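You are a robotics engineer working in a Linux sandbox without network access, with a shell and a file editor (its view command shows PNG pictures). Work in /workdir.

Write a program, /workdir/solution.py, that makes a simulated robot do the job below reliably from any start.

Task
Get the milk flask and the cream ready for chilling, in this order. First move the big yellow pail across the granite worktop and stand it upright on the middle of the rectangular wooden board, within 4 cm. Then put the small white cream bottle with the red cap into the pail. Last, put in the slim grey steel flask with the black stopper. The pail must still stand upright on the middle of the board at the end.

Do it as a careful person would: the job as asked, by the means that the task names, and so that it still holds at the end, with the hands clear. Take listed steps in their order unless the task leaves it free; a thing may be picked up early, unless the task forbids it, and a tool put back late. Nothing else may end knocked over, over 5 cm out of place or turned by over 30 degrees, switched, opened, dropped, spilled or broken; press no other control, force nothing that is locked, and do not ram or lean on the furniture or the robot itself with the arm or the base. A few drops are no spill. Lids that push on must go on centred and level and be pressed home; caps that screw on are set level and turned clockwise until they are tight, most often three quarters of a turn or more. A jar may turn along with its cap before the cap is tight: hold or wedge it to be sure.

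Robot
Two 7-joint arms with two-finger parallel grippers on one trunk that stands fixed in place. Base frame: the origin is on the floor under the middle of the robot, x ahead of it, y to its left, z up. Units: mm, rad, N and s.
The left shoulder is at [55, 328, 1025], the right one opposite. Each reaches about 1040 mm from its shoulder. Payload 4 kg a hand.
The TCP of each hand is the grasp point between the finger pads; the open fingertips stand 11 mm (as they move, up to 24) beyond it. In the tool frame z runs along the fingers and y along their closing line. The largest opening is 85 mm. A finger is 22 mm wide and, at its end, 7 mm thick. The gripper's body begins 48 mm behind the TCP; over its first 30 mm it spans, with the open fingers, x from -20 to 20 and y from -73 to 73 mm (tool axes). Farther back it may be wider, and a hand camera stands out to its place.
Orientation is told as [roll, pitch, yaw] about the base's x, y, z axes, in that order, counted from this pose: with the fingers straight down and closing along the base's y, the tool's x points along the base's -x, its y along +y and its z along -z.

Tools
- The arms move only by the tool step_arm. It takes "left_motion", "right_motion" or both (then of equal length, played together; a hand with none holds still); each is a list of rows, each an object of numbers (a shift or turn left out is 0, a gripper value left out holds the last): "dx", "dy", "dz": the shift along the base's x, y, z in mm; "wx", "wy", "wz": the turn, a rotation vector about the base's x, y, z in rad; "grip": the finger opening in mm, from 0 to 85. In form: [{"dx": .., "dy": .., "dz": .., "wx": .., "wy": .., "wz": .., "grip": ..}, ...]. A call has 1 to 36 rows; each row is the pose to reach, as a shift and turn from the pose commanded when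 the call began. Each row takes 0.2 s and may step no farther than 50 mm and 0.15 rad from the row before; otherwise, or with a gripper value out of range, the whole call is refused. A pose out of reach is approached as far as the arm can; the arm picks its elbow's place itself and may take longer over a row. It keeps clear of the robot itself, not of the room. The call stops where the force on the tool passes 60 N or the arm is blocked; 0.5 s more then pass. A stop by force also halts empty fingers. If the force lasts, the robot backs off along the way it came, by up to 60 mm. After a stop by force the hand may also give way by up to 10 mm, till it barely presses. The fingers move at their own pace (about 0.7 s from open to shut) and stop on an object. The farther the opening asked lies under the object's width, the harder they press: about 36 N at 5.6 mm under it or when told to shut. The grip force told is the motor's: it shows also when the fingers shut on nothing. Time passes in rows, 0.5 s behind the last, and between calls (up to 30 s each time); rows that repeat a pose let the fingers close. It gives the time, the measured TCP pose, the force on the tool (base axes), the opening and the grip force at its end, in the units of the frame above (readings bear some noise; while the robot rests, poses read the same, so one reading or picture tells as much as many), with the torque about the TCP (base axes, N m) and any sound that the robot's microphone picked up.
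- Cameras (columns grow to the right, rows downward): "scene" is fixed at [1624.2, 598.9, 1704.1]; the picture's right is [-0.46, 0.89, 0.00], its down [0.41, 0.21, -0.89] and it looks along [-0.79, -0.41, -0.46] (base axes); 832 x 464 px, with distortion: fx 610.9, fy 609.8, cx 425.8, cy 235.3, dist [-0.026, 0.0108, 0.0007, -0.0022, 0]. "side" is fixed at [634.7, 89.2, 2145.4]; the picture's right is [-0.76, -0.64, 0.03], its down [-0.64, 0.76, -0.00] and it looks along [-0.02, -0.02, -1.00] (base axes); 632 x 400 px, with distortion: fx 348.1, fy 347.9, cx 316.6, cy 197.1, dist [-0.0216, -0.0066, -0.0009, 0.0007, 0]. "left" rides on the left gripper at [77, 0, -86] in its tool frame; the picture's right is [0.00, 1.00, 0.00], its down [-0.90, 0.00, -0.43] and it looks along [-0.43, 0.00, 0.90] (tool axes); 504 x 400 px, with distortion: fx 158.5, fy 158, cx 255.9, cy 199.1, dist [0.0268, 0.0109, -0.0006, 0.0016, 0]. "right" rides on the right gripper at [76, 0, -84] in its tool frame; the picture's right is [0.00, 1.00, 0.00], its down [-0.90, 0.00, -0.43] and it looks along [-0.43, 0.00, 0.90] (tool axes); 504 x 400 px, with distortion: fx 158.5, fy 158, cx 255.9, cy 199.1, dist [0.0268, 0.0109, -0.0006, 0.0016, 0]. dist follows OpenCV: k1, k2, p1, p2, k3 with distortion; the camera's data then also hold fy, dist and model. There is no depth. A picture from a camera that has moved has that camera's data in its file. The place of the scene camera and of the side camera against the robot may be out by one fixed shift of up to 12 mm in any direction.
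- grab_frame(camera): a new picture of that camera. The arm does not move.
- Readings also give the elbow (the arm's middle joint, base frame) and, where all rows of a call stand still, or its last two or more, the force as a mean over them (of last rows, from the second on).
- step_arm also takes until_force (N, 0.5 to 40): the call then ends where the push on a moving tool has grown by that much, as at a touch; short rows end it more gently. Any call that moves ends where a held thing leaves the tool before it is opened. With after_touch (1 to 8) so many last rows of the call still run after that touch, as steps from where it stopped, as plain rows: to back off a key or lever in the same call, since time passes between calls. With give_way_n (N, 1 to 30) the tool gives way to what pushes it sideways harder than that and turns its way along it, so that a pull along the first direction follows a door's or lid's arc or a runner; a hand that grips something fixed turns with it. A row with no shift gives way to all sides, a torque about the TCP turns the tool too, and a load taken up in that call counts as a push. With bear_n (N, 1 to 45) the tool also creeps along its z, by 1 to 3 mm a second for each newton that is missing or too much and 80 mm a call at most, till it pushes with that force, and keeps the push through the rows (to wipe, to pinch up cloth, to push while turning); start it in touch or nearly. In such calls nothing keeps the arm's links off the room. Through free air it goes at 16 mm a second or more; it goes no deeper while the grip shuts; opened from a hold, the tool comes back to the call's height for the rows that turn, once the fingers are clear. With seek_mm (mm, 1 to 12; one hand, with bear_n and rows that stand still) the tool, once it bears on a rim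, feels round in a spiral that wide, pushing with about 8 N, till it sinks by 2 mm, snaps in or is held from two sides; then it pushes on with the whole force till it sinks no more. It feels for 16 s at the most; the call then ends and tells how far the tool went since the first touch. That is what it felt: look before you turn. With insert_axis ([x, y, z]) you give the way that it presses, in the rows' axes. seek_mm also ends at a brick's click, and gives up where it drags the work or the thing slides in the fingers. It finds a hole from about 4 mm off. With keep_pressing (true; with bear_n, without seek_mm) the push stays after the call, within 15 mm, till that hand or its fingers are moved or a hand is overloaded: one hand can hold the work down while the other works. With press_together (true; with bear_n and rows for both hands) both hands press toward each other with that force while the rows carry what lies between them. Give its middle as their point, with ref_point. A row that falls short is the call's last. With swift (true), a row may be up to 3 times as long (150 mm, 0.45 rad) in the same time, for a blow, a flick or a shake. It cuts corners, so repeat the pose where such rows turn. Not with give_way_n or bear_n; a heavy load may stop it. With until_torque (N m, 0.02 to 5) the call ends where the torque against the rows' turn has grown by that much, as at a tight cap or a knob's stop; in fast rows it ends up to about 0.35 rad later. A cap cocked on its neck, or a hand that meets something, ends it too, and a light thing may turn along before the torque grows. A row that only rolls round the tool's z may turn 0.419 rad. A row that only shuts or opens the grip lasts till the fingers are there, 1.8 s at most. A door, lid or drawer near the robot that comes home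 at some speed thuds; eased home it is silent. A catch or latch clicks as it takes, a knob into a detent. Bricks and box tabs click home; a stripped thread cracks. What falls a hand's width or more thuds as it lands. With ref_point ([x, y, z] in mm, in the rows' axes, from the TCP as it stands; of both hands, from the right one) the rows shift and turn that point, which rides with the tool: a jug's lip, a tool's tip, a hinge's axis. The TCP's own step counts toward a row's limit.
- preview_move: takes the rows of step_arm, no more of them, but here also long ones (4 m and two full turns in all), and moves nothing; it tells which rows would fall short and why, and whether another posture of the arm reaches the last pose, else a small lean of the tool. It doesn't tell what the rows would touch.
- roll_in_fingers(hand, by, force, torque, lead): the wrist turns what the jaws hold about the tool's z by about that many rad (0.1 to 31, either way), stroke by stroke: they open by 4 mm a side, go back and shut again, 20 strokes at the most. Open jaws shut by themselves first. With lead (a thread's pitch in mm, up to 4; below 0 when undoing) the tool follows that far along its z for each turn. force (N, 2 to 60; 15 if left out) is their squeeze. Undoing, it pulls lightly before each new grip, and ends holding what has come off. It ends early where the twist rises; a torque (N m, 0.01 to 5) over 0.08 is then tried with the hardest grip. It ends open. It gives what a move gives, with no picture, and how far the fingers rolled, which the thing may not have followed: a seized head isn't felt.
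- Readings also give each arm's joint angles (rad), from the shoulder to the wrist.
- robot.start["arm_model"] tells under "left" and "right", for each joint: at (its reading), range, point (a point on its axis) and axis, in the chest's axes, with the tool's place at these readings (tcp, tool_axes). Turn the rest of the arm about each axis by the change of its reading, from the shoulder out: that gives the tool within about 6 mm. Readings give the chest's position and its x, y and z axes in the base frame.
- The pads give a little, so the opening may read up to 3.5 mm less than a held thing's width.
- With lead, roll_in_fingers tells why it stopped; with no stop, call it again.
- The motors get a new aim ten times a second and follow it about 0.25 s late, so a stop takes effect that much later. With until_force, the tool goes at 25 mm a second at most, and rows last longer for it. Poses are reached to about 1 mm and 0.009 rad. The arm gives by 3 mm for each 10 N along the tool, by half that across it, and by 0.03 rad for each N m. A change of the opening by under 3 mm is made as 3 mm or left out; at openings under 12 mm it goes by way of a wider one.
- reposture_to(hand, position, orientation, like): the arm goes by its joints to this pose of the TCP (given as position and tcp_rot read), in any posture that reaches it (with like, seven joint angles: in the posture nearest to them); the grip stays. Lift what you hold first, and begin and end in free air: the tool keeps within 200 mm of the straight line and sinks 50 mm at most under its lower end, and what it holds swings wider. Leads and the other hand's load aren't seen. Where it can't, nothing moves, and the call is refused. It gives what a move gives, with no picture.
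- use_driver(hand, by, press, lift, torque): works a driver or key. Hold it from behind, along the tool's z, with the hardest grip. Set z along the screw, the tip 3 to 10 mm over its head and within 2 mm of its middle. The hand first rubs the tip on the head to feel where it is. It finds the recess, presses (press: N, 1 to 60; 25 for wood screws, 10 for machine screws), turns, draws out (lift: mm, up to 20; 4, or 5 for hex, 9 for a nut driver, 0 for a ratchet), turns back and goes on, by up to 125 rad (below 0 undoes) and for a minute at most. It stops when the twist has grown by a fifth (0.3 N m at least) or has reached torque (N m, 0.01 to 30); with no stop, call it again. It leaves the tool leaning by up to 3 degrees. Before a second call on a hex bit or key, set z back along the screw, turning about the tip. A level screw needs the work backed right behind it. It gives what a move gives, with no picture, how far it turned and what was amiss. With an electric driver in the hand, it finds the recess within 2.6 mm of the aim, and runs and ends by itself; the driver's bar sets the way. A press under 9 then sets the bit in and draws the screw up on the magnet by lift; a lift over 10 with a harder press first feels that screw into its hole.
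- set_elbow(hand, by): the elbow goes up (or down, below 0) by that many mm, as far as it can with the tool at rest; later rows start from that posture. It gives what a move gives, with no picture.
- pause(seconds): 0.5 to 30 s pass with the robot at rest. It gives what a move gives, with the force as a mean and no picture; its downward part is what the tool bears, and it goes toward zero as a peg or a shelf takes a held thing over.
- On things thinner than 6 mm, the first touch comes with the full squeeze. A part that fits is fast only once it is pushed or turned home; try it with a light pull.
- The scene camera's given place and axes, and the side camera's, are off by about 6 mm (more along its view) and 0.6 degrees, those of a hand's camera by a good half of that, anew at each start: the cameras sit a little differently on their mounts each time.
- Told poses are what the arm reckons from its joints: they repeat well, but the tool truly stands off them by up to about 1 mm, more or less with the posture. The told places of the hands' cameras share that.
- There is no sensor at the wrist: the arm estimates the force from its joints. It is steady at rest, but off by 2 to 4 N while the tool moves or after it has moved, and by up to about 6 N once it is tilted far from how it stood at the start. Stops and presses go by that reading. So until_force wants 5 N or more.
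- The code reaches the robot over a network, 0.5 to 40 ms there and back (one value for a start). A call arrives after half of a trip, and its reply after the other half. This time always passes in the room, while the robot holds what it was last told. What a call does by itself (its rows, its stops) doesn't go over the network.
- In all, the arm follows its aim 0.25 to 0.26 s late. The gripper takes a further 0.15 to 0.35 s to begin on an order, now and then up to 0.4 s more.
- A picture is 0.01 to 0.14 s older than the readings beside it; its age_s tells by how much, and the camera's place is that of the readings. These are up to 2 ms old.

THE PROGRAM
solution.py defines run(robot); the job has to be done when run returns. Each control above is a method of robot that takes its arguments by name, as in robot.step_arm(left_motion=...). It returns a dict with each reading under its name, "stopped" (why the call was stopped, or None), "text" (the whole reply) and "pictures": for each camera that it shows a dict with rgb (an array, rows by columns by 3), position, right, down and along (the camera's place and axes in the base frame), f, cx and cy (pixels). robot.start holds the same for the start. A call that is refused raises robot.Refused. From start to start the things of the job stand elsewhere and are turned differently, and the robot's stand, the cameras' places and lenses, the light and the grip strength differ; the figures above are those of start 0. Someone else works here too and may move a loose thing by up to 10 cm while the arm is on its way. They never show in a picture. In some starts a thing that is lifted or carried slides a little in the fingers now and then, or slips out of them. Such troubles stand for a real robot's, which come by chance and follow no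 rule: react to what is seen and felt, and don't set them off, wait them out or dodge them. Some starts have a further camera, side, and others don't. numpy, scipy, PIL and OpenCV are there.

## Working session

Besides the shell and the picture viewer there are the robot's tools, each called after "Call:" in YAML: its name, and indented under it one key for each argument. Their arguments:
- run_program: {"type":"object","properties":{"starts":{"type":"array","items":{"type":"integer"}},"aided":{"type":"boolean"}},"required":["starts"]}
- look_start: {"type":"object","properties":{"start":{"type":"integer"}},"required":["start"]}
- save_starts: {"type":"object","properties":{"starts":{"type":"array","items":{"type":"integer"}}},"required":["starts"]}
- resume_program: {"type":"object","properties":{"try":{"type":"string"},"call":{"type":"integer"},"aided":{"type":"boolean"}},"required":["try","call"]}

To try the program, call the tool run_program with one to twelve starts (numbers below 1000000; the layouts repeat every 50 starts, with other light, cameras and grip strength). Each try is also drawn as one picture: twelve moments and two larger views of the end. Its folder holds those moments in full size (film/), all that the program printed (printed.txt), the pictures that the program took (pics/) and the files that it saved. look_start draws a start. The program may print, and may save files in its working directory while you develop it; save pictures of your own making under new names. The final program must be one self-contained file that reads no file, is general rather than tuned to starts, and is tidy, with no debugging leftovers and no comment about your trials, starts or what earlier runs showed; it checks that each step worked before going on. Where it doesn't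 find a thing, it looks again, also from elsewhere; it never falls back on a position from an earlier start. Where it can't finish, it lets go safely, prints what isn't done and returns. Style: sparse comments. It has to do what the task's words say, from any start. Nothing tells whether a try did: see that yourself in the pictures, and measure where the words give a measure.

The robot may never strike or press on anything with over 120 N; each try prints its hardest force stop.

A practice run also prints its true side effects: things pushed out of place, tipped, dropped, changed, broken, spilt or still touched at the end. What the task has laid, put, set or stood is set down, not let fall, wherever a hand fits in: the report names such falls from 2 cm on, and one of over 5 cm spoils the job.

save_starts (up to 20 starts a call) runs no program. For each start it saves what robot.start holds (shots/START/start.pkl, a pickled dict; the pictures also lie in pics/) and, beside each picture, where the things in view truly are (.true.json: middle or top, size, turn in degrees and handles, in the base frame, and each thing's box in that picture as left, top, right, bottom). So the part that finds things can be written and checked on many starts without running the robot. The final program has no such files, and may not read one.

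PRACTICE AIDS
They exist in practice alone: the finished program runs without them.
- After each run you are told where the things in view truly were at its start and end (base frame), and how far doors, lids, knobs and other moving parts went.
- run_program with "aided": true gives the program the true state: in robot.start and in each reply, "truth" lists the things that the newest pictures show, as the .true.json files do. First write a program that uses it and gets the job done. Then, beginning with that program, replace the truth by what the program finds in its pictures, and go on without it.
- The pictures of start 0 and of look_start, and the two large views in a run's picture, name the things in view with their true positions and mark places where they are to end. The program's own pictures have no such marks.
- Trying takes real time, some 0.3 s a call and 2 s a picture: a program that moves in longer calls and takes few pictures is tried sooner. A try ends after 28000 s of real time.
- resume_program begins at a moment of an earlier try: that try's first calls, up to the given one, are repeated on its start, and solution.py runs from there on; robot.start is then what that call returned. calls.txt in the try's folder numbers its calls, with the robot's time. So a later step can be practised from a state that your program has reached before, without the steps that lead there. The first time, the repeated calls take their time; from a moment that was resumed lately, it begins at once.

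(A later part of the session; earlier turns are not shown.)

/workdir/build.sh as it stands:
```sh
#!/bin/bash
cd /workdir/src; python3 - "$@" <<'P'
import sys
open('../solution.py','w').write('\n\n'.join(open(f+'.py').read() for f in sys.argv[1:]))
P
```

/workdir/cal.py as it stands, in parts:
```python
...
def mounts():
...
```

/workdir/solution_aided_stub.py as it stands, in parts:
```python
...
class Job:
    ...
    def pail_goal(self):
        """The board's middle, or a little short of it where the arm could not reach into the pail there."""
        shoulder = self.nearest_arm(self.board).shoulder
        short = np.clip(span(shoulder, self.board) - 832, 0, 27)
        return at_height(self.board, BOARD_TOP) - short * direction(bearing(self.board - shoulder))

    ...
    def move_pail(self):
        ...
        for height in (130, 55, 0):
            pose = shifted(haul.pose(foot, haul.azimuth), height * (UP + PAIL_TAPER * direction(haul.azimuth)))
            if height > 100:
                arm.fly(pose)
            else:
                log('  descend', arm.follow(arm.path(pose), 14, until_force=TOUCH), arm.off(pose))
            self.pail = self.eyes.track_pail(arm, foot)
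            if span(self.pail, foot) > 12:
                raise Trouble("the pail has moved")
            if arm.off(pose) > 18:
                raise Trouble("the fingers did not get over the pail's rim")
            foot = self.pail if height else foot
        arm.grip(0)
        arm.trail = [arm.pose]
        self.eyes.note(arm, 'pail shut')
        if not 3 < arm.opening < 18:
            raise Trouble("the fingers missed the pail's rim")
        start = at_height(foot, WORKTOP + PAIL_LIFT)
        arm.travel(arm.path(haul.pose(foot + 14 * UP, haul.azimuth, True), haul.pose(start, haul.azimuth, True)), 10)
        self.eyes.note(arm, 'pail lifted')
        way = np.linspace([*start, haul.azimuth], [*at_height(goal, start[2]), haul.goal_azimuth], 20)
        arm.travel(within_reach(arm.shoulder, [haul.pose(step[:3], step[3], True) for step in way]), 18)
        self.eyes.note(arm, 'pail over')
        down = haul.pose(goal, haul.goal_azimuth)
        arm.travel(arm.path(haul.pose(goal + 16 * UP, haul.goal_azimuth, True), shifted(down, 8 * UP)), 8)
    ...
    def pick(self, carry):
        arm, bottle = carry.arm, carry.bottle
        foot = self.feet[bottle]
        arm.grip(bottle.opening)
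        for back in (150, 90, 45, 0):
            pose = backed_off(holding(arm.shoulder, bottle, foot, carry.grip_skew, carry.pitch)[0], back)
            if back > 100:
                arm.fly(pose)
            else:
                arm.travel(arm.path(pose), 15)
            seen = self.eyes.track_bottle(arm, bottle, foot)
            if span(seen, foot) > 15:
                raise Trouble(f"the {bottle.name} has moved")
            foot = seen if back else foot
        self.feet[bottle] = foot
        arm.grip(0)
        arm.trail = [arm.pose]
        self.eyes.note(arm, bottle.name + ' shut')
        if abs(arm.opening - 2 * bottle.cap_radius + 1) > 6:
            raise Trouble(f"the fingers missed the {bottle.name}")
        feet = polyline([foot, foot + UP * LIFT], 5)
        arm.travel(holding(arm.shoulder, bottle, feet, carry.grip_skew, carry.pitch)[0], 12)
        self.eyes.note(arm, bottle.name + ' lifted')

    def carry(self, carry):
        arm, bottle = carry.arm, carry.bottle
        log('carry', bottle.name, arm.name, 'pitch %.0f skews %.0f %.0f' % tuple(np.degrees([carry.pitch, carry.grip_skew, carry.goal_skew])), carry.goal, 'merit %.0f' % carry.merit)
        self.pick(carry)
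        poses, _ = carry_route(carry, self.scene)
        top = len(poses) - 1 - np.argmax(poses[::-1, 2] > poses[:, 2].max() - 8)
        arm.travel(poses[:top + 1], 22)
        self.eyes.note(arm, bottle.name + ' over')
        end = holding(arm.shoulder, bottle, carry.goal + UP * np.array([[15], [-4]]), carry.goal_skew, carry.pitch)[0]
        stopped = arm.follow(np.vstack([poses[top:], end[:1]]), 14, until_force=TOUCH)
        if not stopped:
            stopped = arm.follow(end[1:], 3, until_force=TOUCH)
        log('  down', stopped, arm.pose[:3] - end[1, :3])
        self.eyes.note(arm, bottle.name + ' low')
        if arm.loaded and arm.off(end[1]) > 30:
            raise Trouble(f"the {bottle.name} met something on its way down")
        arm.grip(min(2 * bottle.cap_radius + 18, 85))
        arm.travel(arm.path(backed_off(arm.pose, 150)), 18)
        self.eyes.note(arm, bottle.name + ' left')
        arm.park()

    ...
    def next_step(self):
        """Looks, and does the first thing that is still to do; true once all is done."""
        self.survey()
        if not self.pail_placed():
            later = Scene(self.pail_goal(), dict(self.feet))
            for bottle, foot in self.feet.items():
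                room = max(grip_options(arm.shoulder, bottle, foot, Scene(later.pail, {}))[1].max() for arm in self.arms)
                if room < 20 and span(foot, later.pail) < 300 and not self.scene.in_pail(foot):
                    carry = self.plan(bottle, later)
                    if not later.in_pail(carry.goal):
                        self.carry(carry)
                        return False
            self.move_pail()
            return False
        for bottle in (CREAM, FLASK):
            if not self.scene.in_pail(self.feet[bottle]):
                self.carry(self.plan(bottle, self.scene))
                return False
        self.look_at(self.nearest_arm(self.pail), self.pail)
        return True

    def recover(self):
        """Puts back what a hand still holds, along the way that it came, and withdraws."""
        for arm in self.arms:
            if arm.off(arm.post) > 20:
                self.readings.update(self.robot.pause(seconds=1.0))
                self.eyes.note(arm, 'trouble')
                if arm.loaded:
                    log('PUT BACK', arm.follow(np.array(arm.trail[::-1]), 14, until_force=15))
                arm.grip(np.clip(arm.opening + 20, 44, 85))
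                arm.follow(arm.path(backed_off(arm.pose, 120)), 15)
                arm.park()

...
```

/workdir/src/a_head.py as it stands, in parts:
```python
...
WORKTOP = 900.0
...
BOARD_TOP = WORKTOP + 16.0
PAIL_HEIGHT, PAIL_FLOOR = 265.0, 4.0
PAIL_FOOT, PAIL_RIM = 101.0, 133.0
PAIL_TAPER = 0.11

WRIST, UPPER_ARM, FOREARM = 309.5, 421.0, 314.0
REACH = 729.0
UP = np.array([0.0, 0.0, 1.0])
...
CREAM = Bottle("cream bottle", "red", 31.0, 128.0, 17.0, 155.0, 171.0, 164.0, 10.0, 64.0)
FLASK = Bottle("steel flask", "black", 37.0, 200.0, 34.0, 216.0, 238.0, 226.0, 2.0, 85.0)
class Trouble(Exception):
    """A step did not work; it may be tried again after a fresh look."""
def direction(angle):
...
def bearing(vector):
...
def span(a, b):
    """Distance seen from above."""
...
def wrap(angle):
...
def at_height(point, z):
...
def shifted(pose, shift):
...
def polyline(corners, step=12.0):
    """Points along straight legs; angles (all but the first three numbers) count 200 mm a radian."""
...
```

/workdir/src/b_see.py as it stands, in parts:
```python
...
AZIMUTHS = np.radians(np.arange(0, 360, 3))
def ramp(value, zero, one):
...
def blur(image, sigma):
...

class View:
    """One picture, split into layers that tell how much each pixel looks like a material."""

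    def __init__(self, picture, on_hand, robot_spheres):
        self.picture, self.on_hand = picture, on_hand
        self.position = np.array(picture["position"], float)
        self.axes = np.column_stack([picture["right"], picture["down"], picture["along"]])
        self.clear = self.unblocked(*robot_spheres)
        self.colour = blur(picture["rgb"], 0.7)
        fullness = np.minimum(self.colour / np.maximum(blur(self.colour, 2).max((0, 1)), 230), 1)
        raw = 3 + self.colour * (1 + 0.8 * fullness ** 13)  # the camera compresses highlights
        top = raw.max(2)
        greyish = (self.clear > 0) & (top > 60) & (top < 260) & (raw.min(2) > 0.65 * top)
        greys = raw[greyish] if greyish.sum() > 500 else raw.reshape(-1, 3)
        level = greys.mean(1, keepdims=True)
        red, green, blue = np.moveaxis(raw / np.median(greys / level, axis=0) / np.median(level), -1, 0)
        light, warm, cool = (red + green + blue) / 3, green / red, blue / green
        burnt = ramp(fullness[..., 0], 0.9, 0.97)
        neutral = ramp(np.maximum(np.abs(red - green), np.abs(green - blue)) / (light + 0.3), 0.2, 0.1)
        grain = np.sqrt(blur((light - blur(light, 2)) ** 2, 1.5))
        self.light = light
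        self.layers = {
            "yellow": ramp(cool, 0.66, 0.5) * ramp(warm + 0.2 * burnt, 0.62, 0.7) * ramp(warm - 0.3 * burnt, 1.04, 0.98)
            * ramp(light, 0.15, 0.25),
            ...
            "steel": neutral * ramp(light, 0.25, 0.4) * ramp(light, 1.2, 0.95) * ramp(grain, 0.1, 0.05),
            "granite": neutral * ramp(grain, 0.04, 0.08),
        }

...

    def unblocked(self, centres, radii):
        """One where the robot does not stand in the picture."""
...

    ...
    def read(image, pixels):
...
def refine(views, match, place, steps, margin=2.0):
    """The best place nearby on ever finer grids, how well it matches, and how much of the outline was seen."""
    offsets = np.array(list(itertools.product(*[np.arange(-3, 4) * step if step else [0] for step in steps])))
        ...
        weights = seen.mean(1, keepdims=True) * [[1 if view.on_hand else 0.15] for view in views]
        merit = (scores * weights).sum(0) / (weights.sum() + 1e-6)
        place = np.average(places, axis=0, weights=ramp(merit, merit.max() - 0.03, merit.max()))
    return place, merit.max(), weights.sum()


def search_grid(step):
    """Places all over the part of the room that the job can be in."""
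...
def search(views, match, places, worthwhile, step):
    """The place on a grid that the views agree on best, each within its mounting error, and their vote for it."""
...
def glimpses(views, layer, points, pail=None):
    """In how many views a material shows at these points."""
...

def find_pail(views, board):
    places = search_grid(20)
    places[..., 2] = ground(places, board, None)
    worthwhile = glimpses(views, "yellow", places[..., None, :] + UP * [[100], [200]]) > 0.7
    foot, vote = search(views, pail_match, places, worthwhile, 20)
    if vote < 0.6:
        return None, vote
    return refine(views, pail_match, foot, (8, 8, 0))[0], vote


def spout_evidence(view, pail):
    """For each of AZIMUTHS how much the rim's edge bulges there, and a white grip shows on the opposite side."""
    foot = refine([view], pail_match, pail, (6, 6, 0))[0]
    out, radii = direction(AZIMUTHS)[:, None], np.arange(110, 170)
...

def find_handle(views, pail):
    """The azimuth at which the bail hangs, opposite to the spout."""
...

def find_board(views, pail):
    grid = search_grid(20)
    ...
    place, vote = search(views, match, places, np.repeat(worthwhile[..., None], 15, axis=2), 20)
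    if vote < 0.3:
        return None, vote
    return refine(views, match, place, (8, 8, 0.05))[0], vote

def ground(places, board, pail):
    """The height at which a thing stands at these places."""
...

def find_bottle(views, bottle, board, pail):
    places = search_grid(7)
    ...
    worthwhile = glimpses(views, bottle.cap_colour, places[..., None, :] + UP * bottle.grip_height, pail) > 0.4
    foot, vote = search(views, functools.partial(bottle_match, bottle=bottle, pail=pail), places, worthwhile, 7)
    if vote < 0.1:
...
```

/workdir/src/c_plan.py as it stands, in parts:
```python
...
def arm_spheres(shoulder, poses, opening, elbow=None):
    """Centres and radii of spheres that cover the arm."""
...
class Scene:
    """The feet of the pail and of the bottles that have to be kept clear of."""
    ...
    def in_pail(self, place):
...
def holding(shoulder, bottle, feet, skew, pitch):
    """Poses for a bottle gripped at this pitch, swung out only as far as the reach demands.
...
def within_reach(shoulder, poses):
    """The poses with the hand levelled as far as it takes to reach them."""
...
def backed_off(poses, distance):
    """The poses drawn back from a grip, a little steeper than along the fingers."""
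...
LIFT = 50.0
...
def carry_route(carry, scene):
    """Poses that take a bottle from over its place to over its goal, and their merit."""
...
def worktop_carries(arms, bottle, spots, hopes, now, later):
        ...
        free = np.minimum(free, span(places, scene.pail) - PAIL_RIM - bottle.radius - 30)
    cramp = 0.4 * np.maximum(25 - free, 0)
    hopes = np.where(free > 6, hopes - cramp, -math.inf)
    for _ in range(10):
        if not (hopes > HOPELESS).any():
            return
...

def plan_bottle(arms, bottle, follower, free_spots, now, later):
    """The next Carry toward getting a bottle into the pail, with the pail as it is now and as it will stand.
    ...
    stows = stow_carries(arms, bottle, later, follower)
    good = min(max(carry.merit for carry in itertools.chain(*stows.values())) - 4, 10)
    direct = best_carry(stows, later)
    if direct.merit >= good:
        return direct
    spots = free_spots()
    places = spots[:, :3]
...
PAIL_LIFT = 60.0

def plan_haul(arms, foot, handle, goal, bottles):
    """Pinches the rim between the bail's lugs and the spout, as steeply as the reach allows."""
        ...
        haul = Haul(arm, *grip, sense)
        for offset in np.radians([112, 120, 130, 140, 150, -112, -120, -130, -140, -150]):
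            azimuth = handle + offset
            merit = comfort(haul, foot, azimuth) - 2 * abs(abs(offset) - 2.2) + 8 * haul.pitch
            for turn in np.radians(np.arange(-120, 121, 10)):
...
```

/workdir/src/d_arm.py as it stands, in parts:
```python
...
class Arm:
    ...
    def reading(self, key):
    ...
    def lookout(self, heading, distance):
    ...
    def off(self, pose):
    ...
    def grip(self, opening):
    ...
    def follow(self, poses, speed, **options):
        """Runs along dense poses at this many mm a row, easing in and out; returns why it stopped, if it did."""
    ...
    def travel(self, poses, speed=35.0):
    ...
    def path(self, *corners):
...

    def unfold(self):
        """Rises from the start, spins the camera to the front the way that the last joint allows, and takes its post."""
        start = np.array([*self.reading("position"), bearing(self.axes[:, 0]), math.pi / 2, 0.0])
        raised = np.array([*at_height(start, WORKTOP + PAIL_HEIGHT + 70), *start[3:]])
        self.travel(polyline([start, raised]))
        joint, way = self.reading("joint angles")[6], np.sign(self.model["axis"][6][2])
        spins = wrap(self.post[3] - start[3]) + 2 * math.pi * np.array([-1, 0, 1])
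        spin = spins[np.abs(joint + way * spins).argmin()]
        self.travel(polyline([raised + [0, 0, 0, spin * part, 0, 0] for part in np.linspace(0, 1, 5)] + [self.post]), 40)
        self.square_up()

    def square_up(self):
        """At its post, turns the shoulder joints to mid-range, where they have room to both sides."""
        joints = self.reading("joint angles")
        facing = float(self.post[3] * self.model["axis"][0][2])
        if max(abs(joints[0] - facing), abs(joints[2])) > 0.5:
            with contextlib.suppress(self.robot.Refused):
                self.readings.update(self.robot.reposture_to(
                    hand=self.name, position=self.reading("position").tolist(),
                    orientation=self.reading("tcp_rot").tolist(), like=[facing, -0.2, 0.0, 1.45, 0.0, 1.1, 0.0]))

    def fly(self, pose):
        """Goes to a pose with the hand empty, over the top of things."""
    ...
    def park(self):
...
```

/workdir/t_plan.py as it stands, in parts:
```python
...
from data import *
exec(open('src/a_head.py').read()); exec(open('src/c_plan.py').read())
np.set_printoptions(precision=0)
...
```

View /workdir/v/a.png

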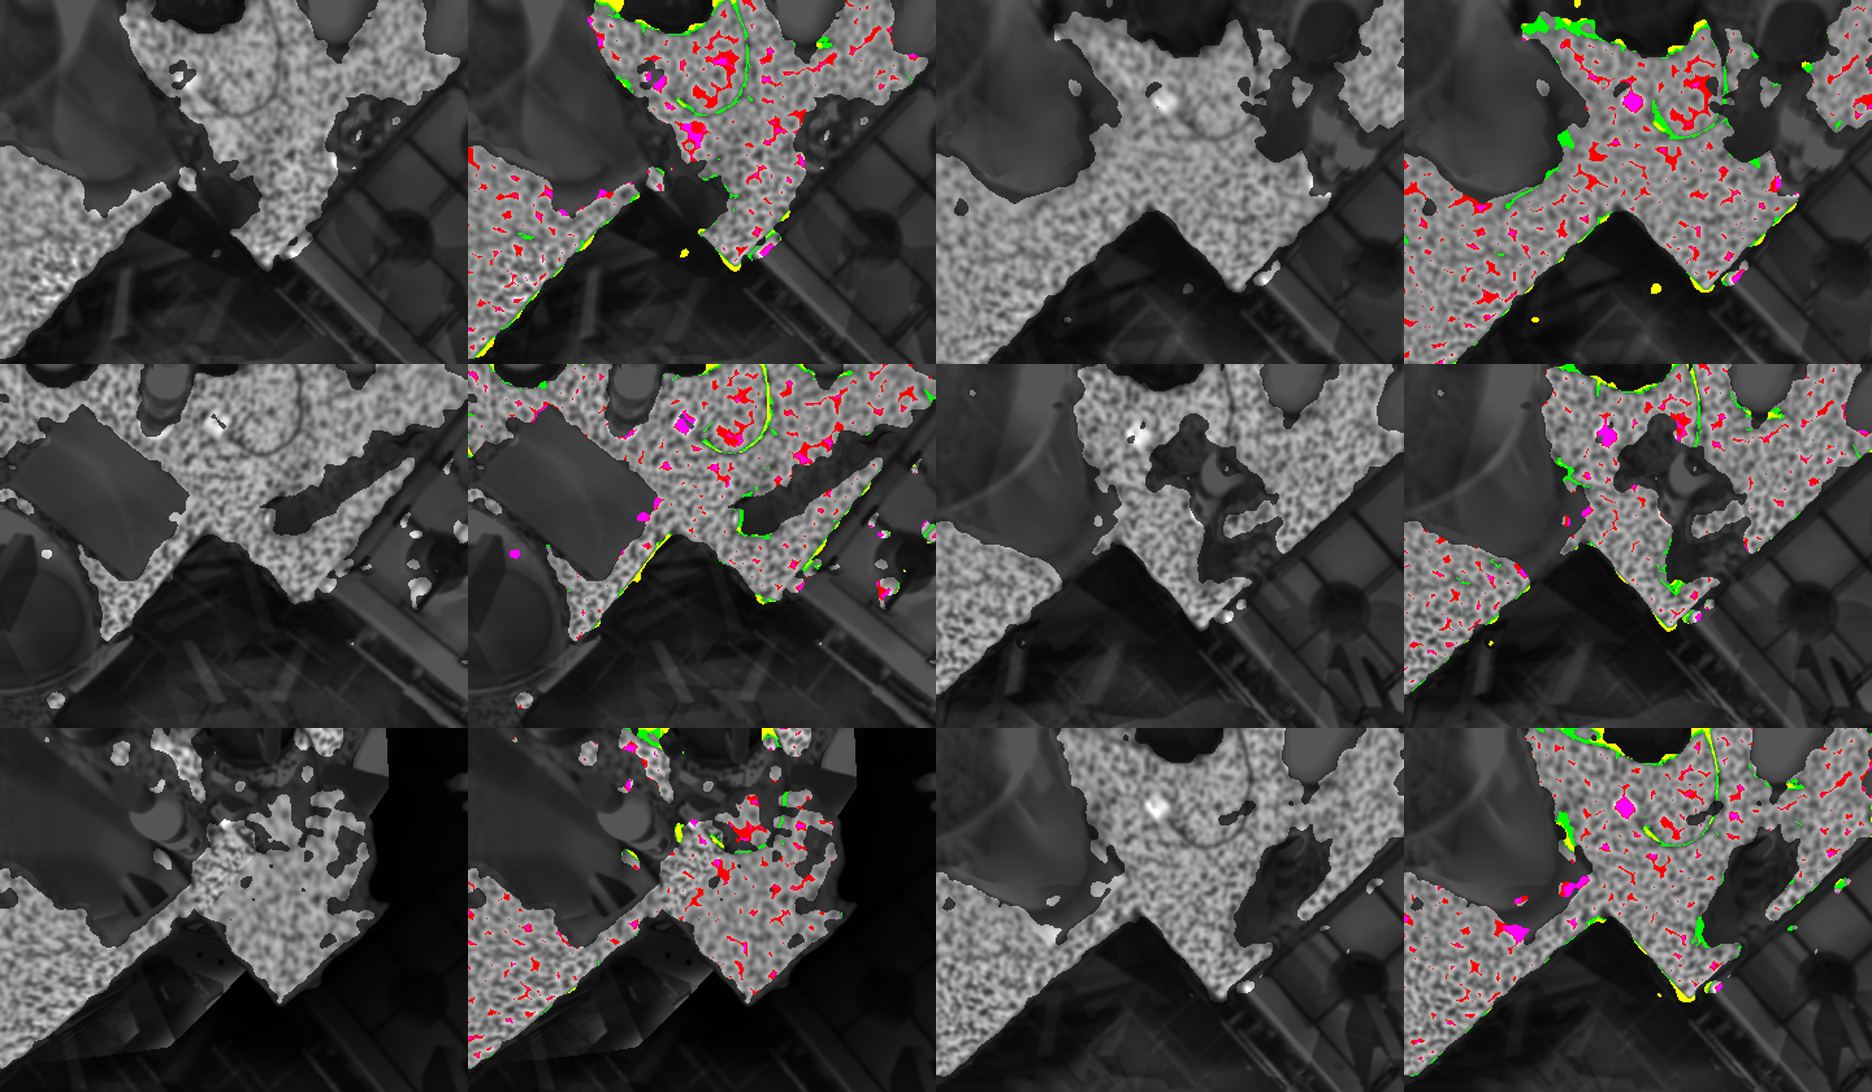

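```bash
cd /workdir && cp -r src src_v2 && python3 - <<'E'
s=open('src/b_see.py').read()
s=s.replace('''    def __init__(self, picture, on_hand, robot_spheres):
        self.picture, self.on_hand = picture, on_hand
        self.position = np.array(picture["position"], float)
        self.axes = np.column_stack([picture["right"], picture["down"], picture["along"]])
''','''    def __init__(self, camera, picture, mount, robot_spheres):
        self.camera, self.picture, self.on_hand = camera, picture, camera in HANDS
        told = np.column_stack([picture["right"], picture["down"], picture["along"]])
        self.position, self.axes = remounted(picture["position"], told, mount)
''')
s=s.replace('''class View:''','''def remounted(position, axes, mount):
    """A camera's place and axes, corrected by a shift (mm) and a turn (mrad) in its own axes."""
    return position + axes @ mount[:3], axes @ Rotation.from_rotvec(mount[3:] / 1000).as_matrix()


class View:''')
s=s.replace('''            "granite": neutral * ramp(grain, 0.04, 0.08),
''','')
s=s.replace('''    def unblocked(self''','''    def features(self):
        """Rays to distinctive points, in the camera's axes, and their descriptors."""
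        p = self.picture
        grey = cv2.cvtColor(np.array(p["rgb"], np.uint8), cv2.COLOR_RGB2GRAY)
        mask = cv2.erode(self.clear.astype(np.uint8), np.ones((9, 9)))
        points, descriptors = cv2.SIFT_create(contrastThreshold=0.02).detectAndCompute(grey, mask)
        if len(points) < 10:
            return None
        lens = np.array([[p["f"], 0, p["cx"]], [0, p.get("fy", p["f"]), p["cy"]], [0, 0, 1]])
        pixels = np.array([[point.pt] for point in points]) - 0.25  # SIFT's pixel grid is offset
        flat = cv2.undistortPoints(pixels, lens, np.array(p.get("dist", np.zeros(5)), float))[:, 0]
        rays = np.column_stack([flat, np.ones(len(flat))])
        return rays / np.linalg.norm(rays, axis=1, keepdims=True), descriptors

    def unblocked(self''')
a=s.index('def find_pail'); b=s.index('def spout_evidence')
s=s[:a]+'''def find_pail(views, board):
    """Like the other finders, returns the best guess and whether it is sure."""
    places = search_grid(20)
    places[..., 2] = ground(places, board, None)
    worthwhile = glimpses(views, "yellow", places[..., None, :] + UP * [[100], [200]]) > 0.7
    foot, vote = search(views, pail_match, places, worthwhile, 20)
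    log('  pail vote', vote)
    if vote < 0.9:
        return foot, False
    return refine(views, pail_match, foot, (8, 8, 0))[0], True


'''+s[b:]
a=s.index('def find_handle'); b=s.index('def find_board')
s=s[:a]+'''def find_spout(views, pail):
    evidence = sum(spout_evidence(view, pail) for view in views)
    azimuth = AZIMUTHS[evidence.argmax()]
    lead = evidence.max() - evidence[np.abs(wrap(AZIMUTHS - azimuth)) > 0.35].max()
    log('  spout lead', lead)
    return pail + PAIL_RIM * direction(azimuth), lead > (5 if len(views) < 7 else 1)


'''+s[b:]
s=s.replace('''    if vote < 0.3:
        return None, vote
    return refine(views, match, place, (8, 8, 0.05))[0], vote''','''    log('  board vote', vote)
    if vote < 0.6:
        return place, False
    return refine(views, match, place, (8, 8, 0.05))[0], True''')
a=s.index('    foot, vote = search(views, functools.partial(bottle_match')
s=s[:a]+'''    match = functools.partial(bottle_match, bottle=bottle, pail=pail)
    foot, vote = search(views, match, places, worthwhile & (span(places, pail) < within), 7)
    log('  ', bottle.name, 'vote', vote)
    if vote < 0.3 or (vote < 0.85 and span(foot, pail) > PAIL_FOOT):
        return foot, False
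    return refine(views, match, foot, (4, 4, 0))[0], True


def bare_worktop(views, places):
    """Where hand views agree on a speckled surface at the worktop's height, with no cord or plug on it."""
    photos, slopes, clear = [], [], []
    for view in views:
        pixels = view.pixels(places)
        photos.append(view.read(view.light, pixels))
        clear.append(view.read(view.clear, pixels))
        a, b = np.gradient(blur(photos[-1], 1) / (blur(photos[-1], 10) + 0.25))
        gain = clear[-1] / np.sqrt(blur(a * a + b * b, 2) + 1e-4)
        slopes.append(np.stack([a, b, 0.7 * (a + b), 0.7 * (a - b)], -1) * gain[..., None])
    agreement = np.zeros(np.shape(photos))
    for (i, j), shift in itertools.product(itertools.combinations(range(len(views)), 2), np.ndindex(3, 3)):
        alike = blur(slopes[i] * np.roll(slopes[j], np.subtract(shift, 1), (0, 1)), 3.5).min(-1)
        agreement[[i, j]] = np.maximum(agreement[[i, j]], alike)
    trust = [ramp(blur(alike, 5), 0.05, 0.25) ** 2 * seen + 1e-4 for alike, seen in zip(agreement, clear)]
    photo = np.average([p * blur(t, 15) / blur(p * t + 1e-6, 15) for p, t in zip(photos, trust)], 0,
                       [t / np.linalg.norm(places - view.position, axis=-1) ** 6 for t, view in zip(trust, views)])
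    bare = (blur(agreement.max(0), 2) > 0.14) & (blur(photo, 3.5) < 1.28)
    for end in np.round(10 * direction(np.arange(16) * math.pi / 16)[:, :2]).astype(int):
        line = cv2.line(np.zeros((21, 21), np.uint8), (10 - end).tolist(), (10 + end).tolist(), 1)
        bare &= cv2.dilate(photo, line) > 0.82
    debug_image('bare', np.clip(photo * 140, 0, 255) * (0.4 + 0.6 * bare))
    return bare


def free_spots(views, middle):
    """Rows of x, y, z and the radius of bare worktop round that place."""
    side = np.arange(-450, 450, 2.5)
    places = np.stack(np.meshgrid(middle[0] + side, middle[1] + side, [WORKTOP], indexing="ij"), -1)[:, :, 0]
    radius = 2.5 * ndimage.distance_transform_edt(bare_worktop([view for view in views if view.on_hand], places))
    spots = np.dstack([places, radius])[20:-20:3, 20:-20:3].reshape(-1, 4)
    return spots[spots[:, 3] > CREAM.radius]


def mounting_error(views):
    """The correction of a hand camera that makes the rays to the same point meet, from whatever pose."""
    features = [(view, *found) for view in views if (found := view.features())]
    pairs = []
    for (one, rays, looks), (other, other_rays, other_looks) in itertools.combinations(features, 2):
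        pairs += [((one.position, other.position), (one.axes, other.axes), (rays[a.queryIdx], other_rays[a.trainIdx]))
                  for a, b in cv2.BFMatcher().knnMatch(looks, other_looks, 2) if a.distance < 0.75 * b.distance]
    mount = np.zeros(6)
    if len(pairs) < 100:
        return mount
    positions, axes, rays = map(np.array, zip(*pairs))

    def misses(mount):
        eyes, turned = remounted(positions, axes, mount)
        sights = np.einsum("nkij,nkj->nki", turned, rays)
        normals = np.cross((eyes[:, 1] - eyes[:, 0])[:, None], sights)
        return 160 * (normals[:, 0] * sights[:, 1]).sum(-1) / np.linalg.norm(normals, axis=(1, 2))

    for gate in (8, 2.5, 1):
        good = np.abs(misses(mount)) < gate
        mount = least_squares(lambda x: np.append(misses(x)[good], 0.1 * x), mount, loss="cauchy", f_scale=gate / 6).x
    log('mount', mount, good.sum(), len(good))
    return mount * (good.sum() > 100 and np.abs(mount).max() < 20)


class Eyes:
    def __init__(self, robot, arms):
        self.robot, self.arms = robot, arms
        self.mounts = {camera: np.zeros(6) for camera in (*robot.start["pictures"], *HANDS)}

    def view(self, camera):
        spheres = [arm_spheres(arm.shoulder, arm.pose, arm.opening, arm.reading("elbow")) for arm in self.arms]
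        spheres += [([arm.reading("position")], [0.6 * arm.opening]) for arm in self.arms if arm.loaded]
        picture = self.robot.grab_frame(camera=camera)["pictures"][camera]
        return View(camera, picture, self.mounts[camera], [np.concatenate(part) for part in zip(*spheres)])

    def all_views(self):
        return [self.view(camera) for camera in self.mounts]

    def align(self, views, pail):
        """Shifts the fixed cameras so that they see the pail where the hand cameras do."""
        for view in views:
            foot, merit = refine([view], pail_match, pail, (8, 8, 0))
            if merit > 0.5 and not view.on_hand:
                self.mounts[view.camera][:3] += (pail - foot) @ view.axes
'''
s=s.replace('''"""The best place nearby on ever finer grids, how well it matches, and how much of the outline was seen."""''','''"""The best place nearby on ever finer grids, and how well it matches."""''')
s=s.replace("return place, merit.max(), weights.sum()","return place, merit.max()")
s=s.replace("/ (weights.sum() + 1e-6)","/ (weights.sum() + 0.02)")
s=s.replace("def find_bottle(views, bottle, board, pail):","def find_bottle(views, bottle, board, pail, within=math.inf):")
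open('src/b_see.py','w').write(s)

s=open('src/a_head.py').read()
s=s.replace('WRIST, UPPER','HANDS = ("left", "right")\nWRIST, UPPER')
open('src/a_head.py','w').write(s)

s=open('src/d_arm.py').read()
a=s.index('    def unfold'); b=s.index('    def square_up')
s=s[:a]+'''    def unfold(self):
        """Rises, spins the camera to the front the way that the last joint allows, and takes its post.

        It yields at rest in well-spread attitudes, from which the hand camera can be calibrated.
        """
        yield
        start = np.array([*self.reading("position"), bearing(self.axes[:, 0]), math.pi / 2, 0.0])
        raised = np.array([*at_height(start, WORKTOP + PAIL_HEIGHT + 70), *start[3:]])
        self.travel(polyline([start, raised]))
        joint, way = self.reading("joint angles")[6], np.sign(self.model["axis"][6][2])
        spins = wrap(self.post[3] - start[3]) + 2 * math.pi * np.array([-1, 0, 1])
        spin = spins[np.abs(joint + way * spins).argmin()]
        for parts in ((0, 0.25, 0.5), (0.5, 0.75, 1)):
            self.travel(polyline([raised + [0, 0, 0, spin * part, 0, 0] for part in parts]), 40)
            yield
        self.travel(polyline([raised + [0, 0, 0, spin, 0, 0], self.post]), 40)
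        self.square_up()
        for roll in (1.3, -1.3, 0):
            self.travel(self.path(self.post + [0, 0, 0, 0, 0, roll]), 40)
            yield

'''+s[b:]
open('src/d_arm.py','w').write(s)

s=open('src/c_plan.py').read()
s=s.replace("def plan_bottle(arms, bottle, follower, free_spots, now, later):","def plan_bottle(arms, bottle, follower, find_spots, now, later, slack):")
s=s.replace("- 4, 10)\n    direct","- 4, 10) - slack\n    direct").replace("spots = free_spots()","spots = find_spots()")
s=s.replace('''    cramp = 0.4 * np.maximum(25 - free, 0)
    hopes = np.where(free > 6, hopes - cramp, -math.inf)
''','''    cramp = 0.4 * np.maximum(25 - free, 0)
    open_way = span(np.linspace(places, now.bottles[bottle], 8), now.pail).min(0) > PAIL_FOOT
    hopes = np.where((free > 6) & open_way, hopes - cramp, -math.inf)
''')
s=s.replace("def plan_haul(arms, foot, handle, goal, bottles):","def plan_haul(arms, foot, spout, goal, bottles):")
s=s.replace('''np.radians([112, 120, 130, 140, 150, -112, -120, -130, -140, -150]):
            azimuth = handle + offset''','''np.radians([68, 60, 50, 40, 30, -68, -60, -50, -40, -30]):
            azimuth = spout + offset''').replace("abs(abs(offset) - 2.2)","abs(abs(offset) - 0.94)")
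open('src/c_plan.py','w').write(s)
E
cat > src/e_job.py <<'E'
# ---------------------------------------------------------------- the job

TOUCH = 11.0


class Job:
    def __init__(self, robot):
        self.robot = robot
        self.readings = dict(robot.start)
        self.arms = [Arm(robot, name, self.readings) for name in HANDS]
        self.eyes = Eyes(robot, self.arms)
        self.views = []
        self.board = self.pail = None
        self.feet = {}
        self.stowed = set()
        self.hauls = 0
        self.relays = {CREAM: 0, FLASK: 0}

    @property
    def scene(self):
        return Scene(self.pail, dict(self.feet))

    def nearest_arm(self, place):
        return min(self.arms, key=lambda arm: span(arm.shoulder, place))

    def pail_goal(self):
        """The board's middle, or a little short of it where the arm could not reach into the pail there."""
        shoulder = self.nearest_arm(self.board).shoulder
        short = np.interp(span(shoulder, self.board), [830, 870, 910], [0, 20, 27])
        return at_height(self.board, BOARD_TOP) - short * direction(bearing(self.board - shoulder))

    def pail_placed(self):
        shoulder = self.nearest_arm(self.board).shoulder
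        too_far = span(shoulder, self.pail) > max(span(shoulder, self.pail_goal()), 845) + 10
        fussy = self.hauls < 2 and not self.stowed
        return span(self.pail, self.board) < (33 if fussy else 37) and not (too_far and fussy)

    def look_at(self, arm, place, stand_off=170, sides=(0,)):
        """Adds views of a place, taken from above the things on the worktop."""
        distance = np.clip(span(place, arm.shoulder) - stand_off, 420, 680)
        for side in sides:
            arm.fly(arm.lookout(bearing(place - arm.shoulder) + side / distance, distance))
            self.views.append(self.eyes.view(arm.name))
        arm.park()

    def seek(self, name, finder, last_seen=None):
        """Tries the views at hand, then adds views from elsewhere until the finder is sure."""
        guess, sure = finder(self.views)
        places = [place for place in (last_seen, guess, self.board) if place is not None]
        looks = [(self.nearest_arm(place), place, side) for side in (0, -120, 120) for place in places]
        looks += [(arm, arm.post[:3], side) for side in (-200, 200) for arm in self.arms]
        while not sure:
            if not looks:
                raise Trouble(f"the {name} is nowhere to be seen standing")
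            arm, place, side = looks.pop(0)
            self.look_at(arm, place, sides=(side,))
            guess, sure = finder(self.views)
        return guess

    def survey(self):
        self.views = self.eyes.all_views()
        pail = self.seek("pail", lambda views: find_pail(views, self.board), self.pail)
        for bottle in self.stowed:
            self.feet[bottle] = self.feet[bottle] + pail - self.pail
        self.pail = pail
        self.eyes.align(self.views, pail)
        self.board = self.seek("board", lambda views: find_board(views, pail), self.board)
        if self.stowed:
            self.look_at(self.nearest_arm(pail), pail)
        for bottle in (CREAM, FLASK):
            finder = functools.partial(find_bottle, bottle=bottle, board=self.board, pail=pail)
            if bottle not in self.stowed:
                self.feet[bottle] = self.seek(bottle.name, finder, self.feet.get(bottle))
                continue
            for within in (PAIL_FOOT, math.inf):
                foot, sure = finder(self.views, within=within)
                if sure:
                    self.feet[bottle] = foot
                    break
        self.stowed = {bottle for bottle, foot in self.feet.items() if self.scene.in_pail(foot)}
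        debug_survey(self)

    def find_spots(self, bottle):
        """Free places on the worktop near the board, no farther back than the board is."""
        place = (self.board + self.feet[bottle]) / 2
        for arm in self.arms:
            if span(arm.shoulder, place) < REACH + WRIST:
                self.look_at(arm, place, 320, (-90, 60))
        spots = free_spots(self.views, place)
        depth = np.min([span(np.vstack([spots[:, :3], self.board]), arm.shoulder) for arm in self.arms], axis=0)
        return spots[depth[:-1] < max(depth[-1], 800) + 40]

    def grip_pail(self, haul):
        arm, foot = haul.arm, self.pail
        arm.grip(50)
        for height in (130, 55, 0):
            pose = shifted(haul.pose(foot, haul.azimuth), height * (UP + PAIL_TAPER * direction(haul.azimuth)))
            if height > 100:
                arm.fly(pose)
            else:
                arm.follow(arm.path(pose), 14, until_force=TOUCH)
            seen, merit = refine([self.eyes.view(arm.name)], pail_match, foot, (6, 6, 0))
            debug_track('bucket', seen, merit)
            if merit < 0.3 or span(seen, foot) > 13:
                raise Trouble("the pail has moved")
            if arm.off(pose) > 10:
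                raise Trouble("the fingers did not get over the pail's rim")
            foot = foot + (seen - foot) * 0.4 * (height > 0)
        arm.grip(0)
        arm.trail = [arm.pose]
        if not 3 < arm.opening < 18:
            raise Trouble("the fingers missed the pail's rim")
        return foot

    def move_pail(self):
        spout = self.seek("pail's spout", lambda views: find_spout(views, self.pail), self.pail)
        goal = self.pail_goal()
        outside = {bottle: foot for bottle, foot in self.feet.items() if bottle not in self.stowed}
        haul = plan_haul(self.arms, self.pail, bearing(spout - self.pail), goal, outside)
        log('haul', haul.arm.name, haul.pitch, haul.sense, np.degrees([haul.azimuth, haul.goal_azimuth]), goal, 'spout err', np.degrees(wrap(bearing(spout - self.pail) - np.radians(TRUTH['bucket']['yaw'] + 90))) if TRUTH else '')
        arm, foot = haul.arm, self.grip_pail(haul)
        hanging = [*at_height(foot, WORKTOP + PAIL_LIFT), haul.azimuth]
        arm.travel(arm.path(*[haul.pose(place, haul.azimuth, True) for place in (foot + 14 * UP, hanging[:3])]), 10)
        for _ in range(3):
            goal = self.pail_goal()
            way = np.linspace(hanging, [*at_height(goal, hanging[2]), haul.goal_azimuth], 20)
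            arm.travel(within_reach(arm.shoulder, [haul.pose(step[:3], step[3], True) for step in way]), 18)
            hanging = way[-1]
            board, sure = find_board(self.eyes.all_views(), hanging[:3])
            debug_note(arm, 'bucket', 'over')
            if not sure or span(board, self.board) < 20:
                break
            self.board = board
        down = haul.pose(goal, haul.goal_azimuth)
        arm.travel(arm.path(haul.pose(goal + 16 * UP, haul.goal_azimuth, True), shifted(down, 8 * UP)), 8)
        arm.follow(arm.path(shifted(down, -9 * UP)), 3, until_force=TOUCH)
        log('  down', arm.pose[:3] - down[:3])
        arm.grip(44)
        self.hauls += 1
        clear = shifted(down, 25 * UP)
        arm.travel(arm.path(clear, backed_off(clear, 70)), 15)
        arm.park()

    def pick(self, carry):
        arm, bottle = carry.arm, carry.bottle
        foot, match = self.feet[bottle], functools.partial(cap_match, bottle=bottle, pail=self.pail)
        arm.grip(bottle.opening)
        for back in (150, 90, 45, 0):
            pose = backed_off(holding(arm.shoulder, bottle, foot, carry.grip_skew, carry.pitch)[0], back)
            if back > 100:
                arm.fly(pose)
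            else:
                arm.travel(arm.path(pose), 15)
            seen, merit = refine([self.eyes.view(arm.name)], match, foot, (5, 5, 0))
            debug_track(bottle.name, seen, merit)
            if merit < 0.3 or span(seen, foot) > (18 if back else 9):
                raise Trouble(f"the {bottle.name} has moved")
            foot = seen if back else foot
        self.feet[bottle] = foot
        arm.grip(0)
        arm.trail = [arm.pose]
        if abs(arm.opening - 2 * bottle.cap_radius + 1) > 6:
            raise Trouble(f"the fingers missed the {bottle.name}")
        feet = polyline([foot, foot + UP * LIFT], 5)
        arm.travel(holding(arm.shoulder, bottle, feet, carry.grip_skew, carry.pitch)[0], 12)

    def carry(self, carry):
        arm, bottle, into_pail = carry.arm, carry.bottle, self.scene.in_pail(carry.goal)
        log('carry', bottle.name, arm.name, 'pitch %.0f skews %.0f %.0f' % tuple(np.degrees([carry.pitch, carry.grip_skew, carry.goal_skew])), carry.goal, 'merit %.0f' % carry.merit, 'STOW' if into_pail else 'RELAY')
        self.pick(carry)
        poses, _ = carry_route(carry, self.scene)
        top = len(poses) - 1 - np.argmax(poses[::-1, 2] > poses[:, 2].max() - 8)
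        arm.travel(poses[:top + 1], 22)
        if into_pail:
            seen, merit = refine(self.eyes.all_views(), pail_match, self.pail, (6, 6, 0))
            debug_track('bucket', seen, merit); debug_note(arm, bottle.name, 'over')
            if merit < 0.3 or span(seen, self.pail) > 14:
                raise Trouble("the pail has moved")
        end = holding(arm.shoulder, bottle, carry.goal + UP * np.array([[15], [-4]]), carry.goal_skew, carry.pitch)[0]
        if not arm.follow(np.vstack([poses[top:], end[:1]]), 14, until_force=TOUCH):
            arm.follow(end[1:], 3, until_force=TOUCH)
        log('  down', self.readings['stopped'], arm.pose[:3] - end[1, :3])
        if arm.loaded and arm.off(end[1]) > 30:
            raise Trouble(f"the {bottle.name} met something on its way down")
        arm.grip(min(2 * bottle.cap_radius + 18, 85))
        self.feet[bottle] = carry.goal
        if into_pail:
            self.stowed.add(bottle)
        else:
            self.relays[bottle] += 1
        arm.travel(arm.path(backed_off(arm.pose, 150)), 18)
        arm.park()

    def plan(self, bottle, later):
        follower = FLASK if bottle == CREAM and FLASK not in self.stowed else None
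        return plan_bottle(self.arms, bottle, follower, lambda: self.find_spots(bottle), self.scene, later,
                           6 * self.relays[bottle])

    def early_carry(self):
        """The Carry, if any, that fetches a bottle from where the pail is about to block the way to it."""
        goal = self.pail_goal()
        for bottle, foot in self.feet.items():
            if span(foot, goal) < 300 and bottle not in self.stowed and not self.relays[bottle]:
                later = Scene(goal + 10 * direction(bearing(foot - goal)), dict(self.feet))
                carry = self.plan(bottle, later)
                if not later.in_pail(carry.goal):
                    return carry
        return None

    def next_step(self):
        """Looks, and does the first thing that is still to do; true once all is done."""
        self.survey()
        if not self.pail_placed():
            carry = self.early_carry()
            if carry:
                self.carry(carry)
            else:
                self.move_pail()
            return False
        for bottle in (CREAM, FLASK):
            if bottle not in self.stowed:
                self.carry(self.plan(bottle, self.scene))
                return False
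        return True

    def recover(self):
        """Puts back what a hand still holds, along the way that it came, and withdraws."""
        for arm in self.arms:
            if arm.off(arm.post) > 20:
                self.readings.update(self.robot.pause(seconds=1.0))
                if arm.loaded:
                    log('PUT BACK', arm.follow(np.array(arm.trail[::-1]), 14, until_force=15))
                arm.grip(np.clip(arm.opening + 20, 44, 85))
                arm.follow(arm.path(backed_off(arm.pose, 120)), 15)
                with contextlib.suppress(Trouble):
                    arm.park()

    def undone(self):
        placed = self.board is not None and span(self.pail, self.board) < 40
        return ["the pail is not on the middle of the board"] * (not placed) + [
            f"the {bottle.name} is not in the pail" for bottle in (CREAM, FLASK) if bottle not in self.stowed]

    def run(self):
        for arm in self.arms:
            try:
                self.eyes.mounts[arm.name] = mounting_error([self.eyes.view(arm.name) for _ in arm.unfold()])
            except Trouble as trouble:
                print(f"Going on with the {arm.name} camera as told: {trouble}.")
        troubles = []
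        for _ in range(24):
            try:
                if self.next_step():
                    print("Done: the pail stands on the board with the cream and the flask in it.")
                    return
                troubles = []
            except Trouble as trouble:
                print(f"Looking again: {trouble}.")
                log("TROUBLE", trouble, self.readings['t'])
                troubles.append(trouble)
                self.recover()
                if len(troubles) > 6 or debug_hopeless(troubles):
                    break
        print("Not done:", "; ".join(self.undone() or ["the result could not be checked"]) + ".")


def run(robot):
    Job(debug_robot(robot)).run()
E
cat > src/z_debug.py <<'E'
import pickle, time
np.set_printoptions(suppress=True, precision=1, linewidth=200)
TRUTH = {}; DBG = dict(n=0, frames=[], r={})
def log(*a): print(*[round(float(x), 2) if isinstance(x, (float, np.floating)) else x for x in a], file=open('log.txt', 'a'))
def debug_image(name, im): cv2.imwrite(f'{name}{DBG["n"]:03d}.png', im.astype(np.uint8)[::-1, ::-1])
class debug_robot:
    def __init__(s, r):
        s.r = r; DBG['r'].update(r.start)
        for t in r.start.get('truth', []): TRUTH[t['name']] = t
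    def __getattr__(s, k):
        f = getattr(s.r, k)
        if k in ('start', 'Refused'): return f
        def g(**kw):
            rep = f(**kw); DBG['r'].update(rep)
            for t in rep.get('truth') or []: TRUTH[t['name']] = t
            if k == 'grab_frame':
                DBG['n'] += 1
                pickle.dump(dict(pictures=rep['pictures'], readings={k: v for k, v in DBG['r'].items() if k not in ('pictures', 'truth', 'text')}, truth=dict(TRUTH)), open(f'f{DBG["n"]:03d}.pkl', 'wb'))
            elif rep.get('stopped'): log('    stopped:', rep['stopped'][:90])
            return rep
        return g
def debug_err(n, p): return np.round((np.array(p) - TRUTH[n]['centre'])[:2]) if n in TRUTH else np.round(p)
def debug_survey(j):
    log('SURVEY f%d t%.0f' % (DBG['n'], j.readings['t']), 'off %.0f' % span(j.pail, j.board), *[f"{n[:5]} {np.round(p[:2])} e{debug_err(n, p)}" + (f" TILT{TRUTH[n]['tilt']}" if n in TRUTH and TRUTH[n]['tilt'] > 2 else '') for n, p in (('bucket', j.pail), ('wooden board', j.board), *[(b.name, f) for b, f in j.feet.items()])])
    pickle.dump(j.eyes.mounts, open('mounts.pkl', 'wb'))
def debug_track(n, p, m): log('    track f%d' % DBG['n'], n[:5], debug_err(n, p), m)
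def debug_note(arm, n, tag):
    if n in TRUTH: t = TRUTH[n]; log('   ', tag, t['centre'], 'tilt', t['tilt'], t['foot_top_z'][0], 'op', arm.opening, 'F', arm.reading('contact_force'))
def debug_hopeless(tr): return sum('nowhere' in str(t) or 'no way' in str(t) for t in tr) >= 1
E
./build.sh a_head c_plan b_see d_arm e_job z_debug; python3 -c "import solution"; df -h /workdir | tail -1
```

```text
/dev/vda        252G  2.9G   79G   4% /
```

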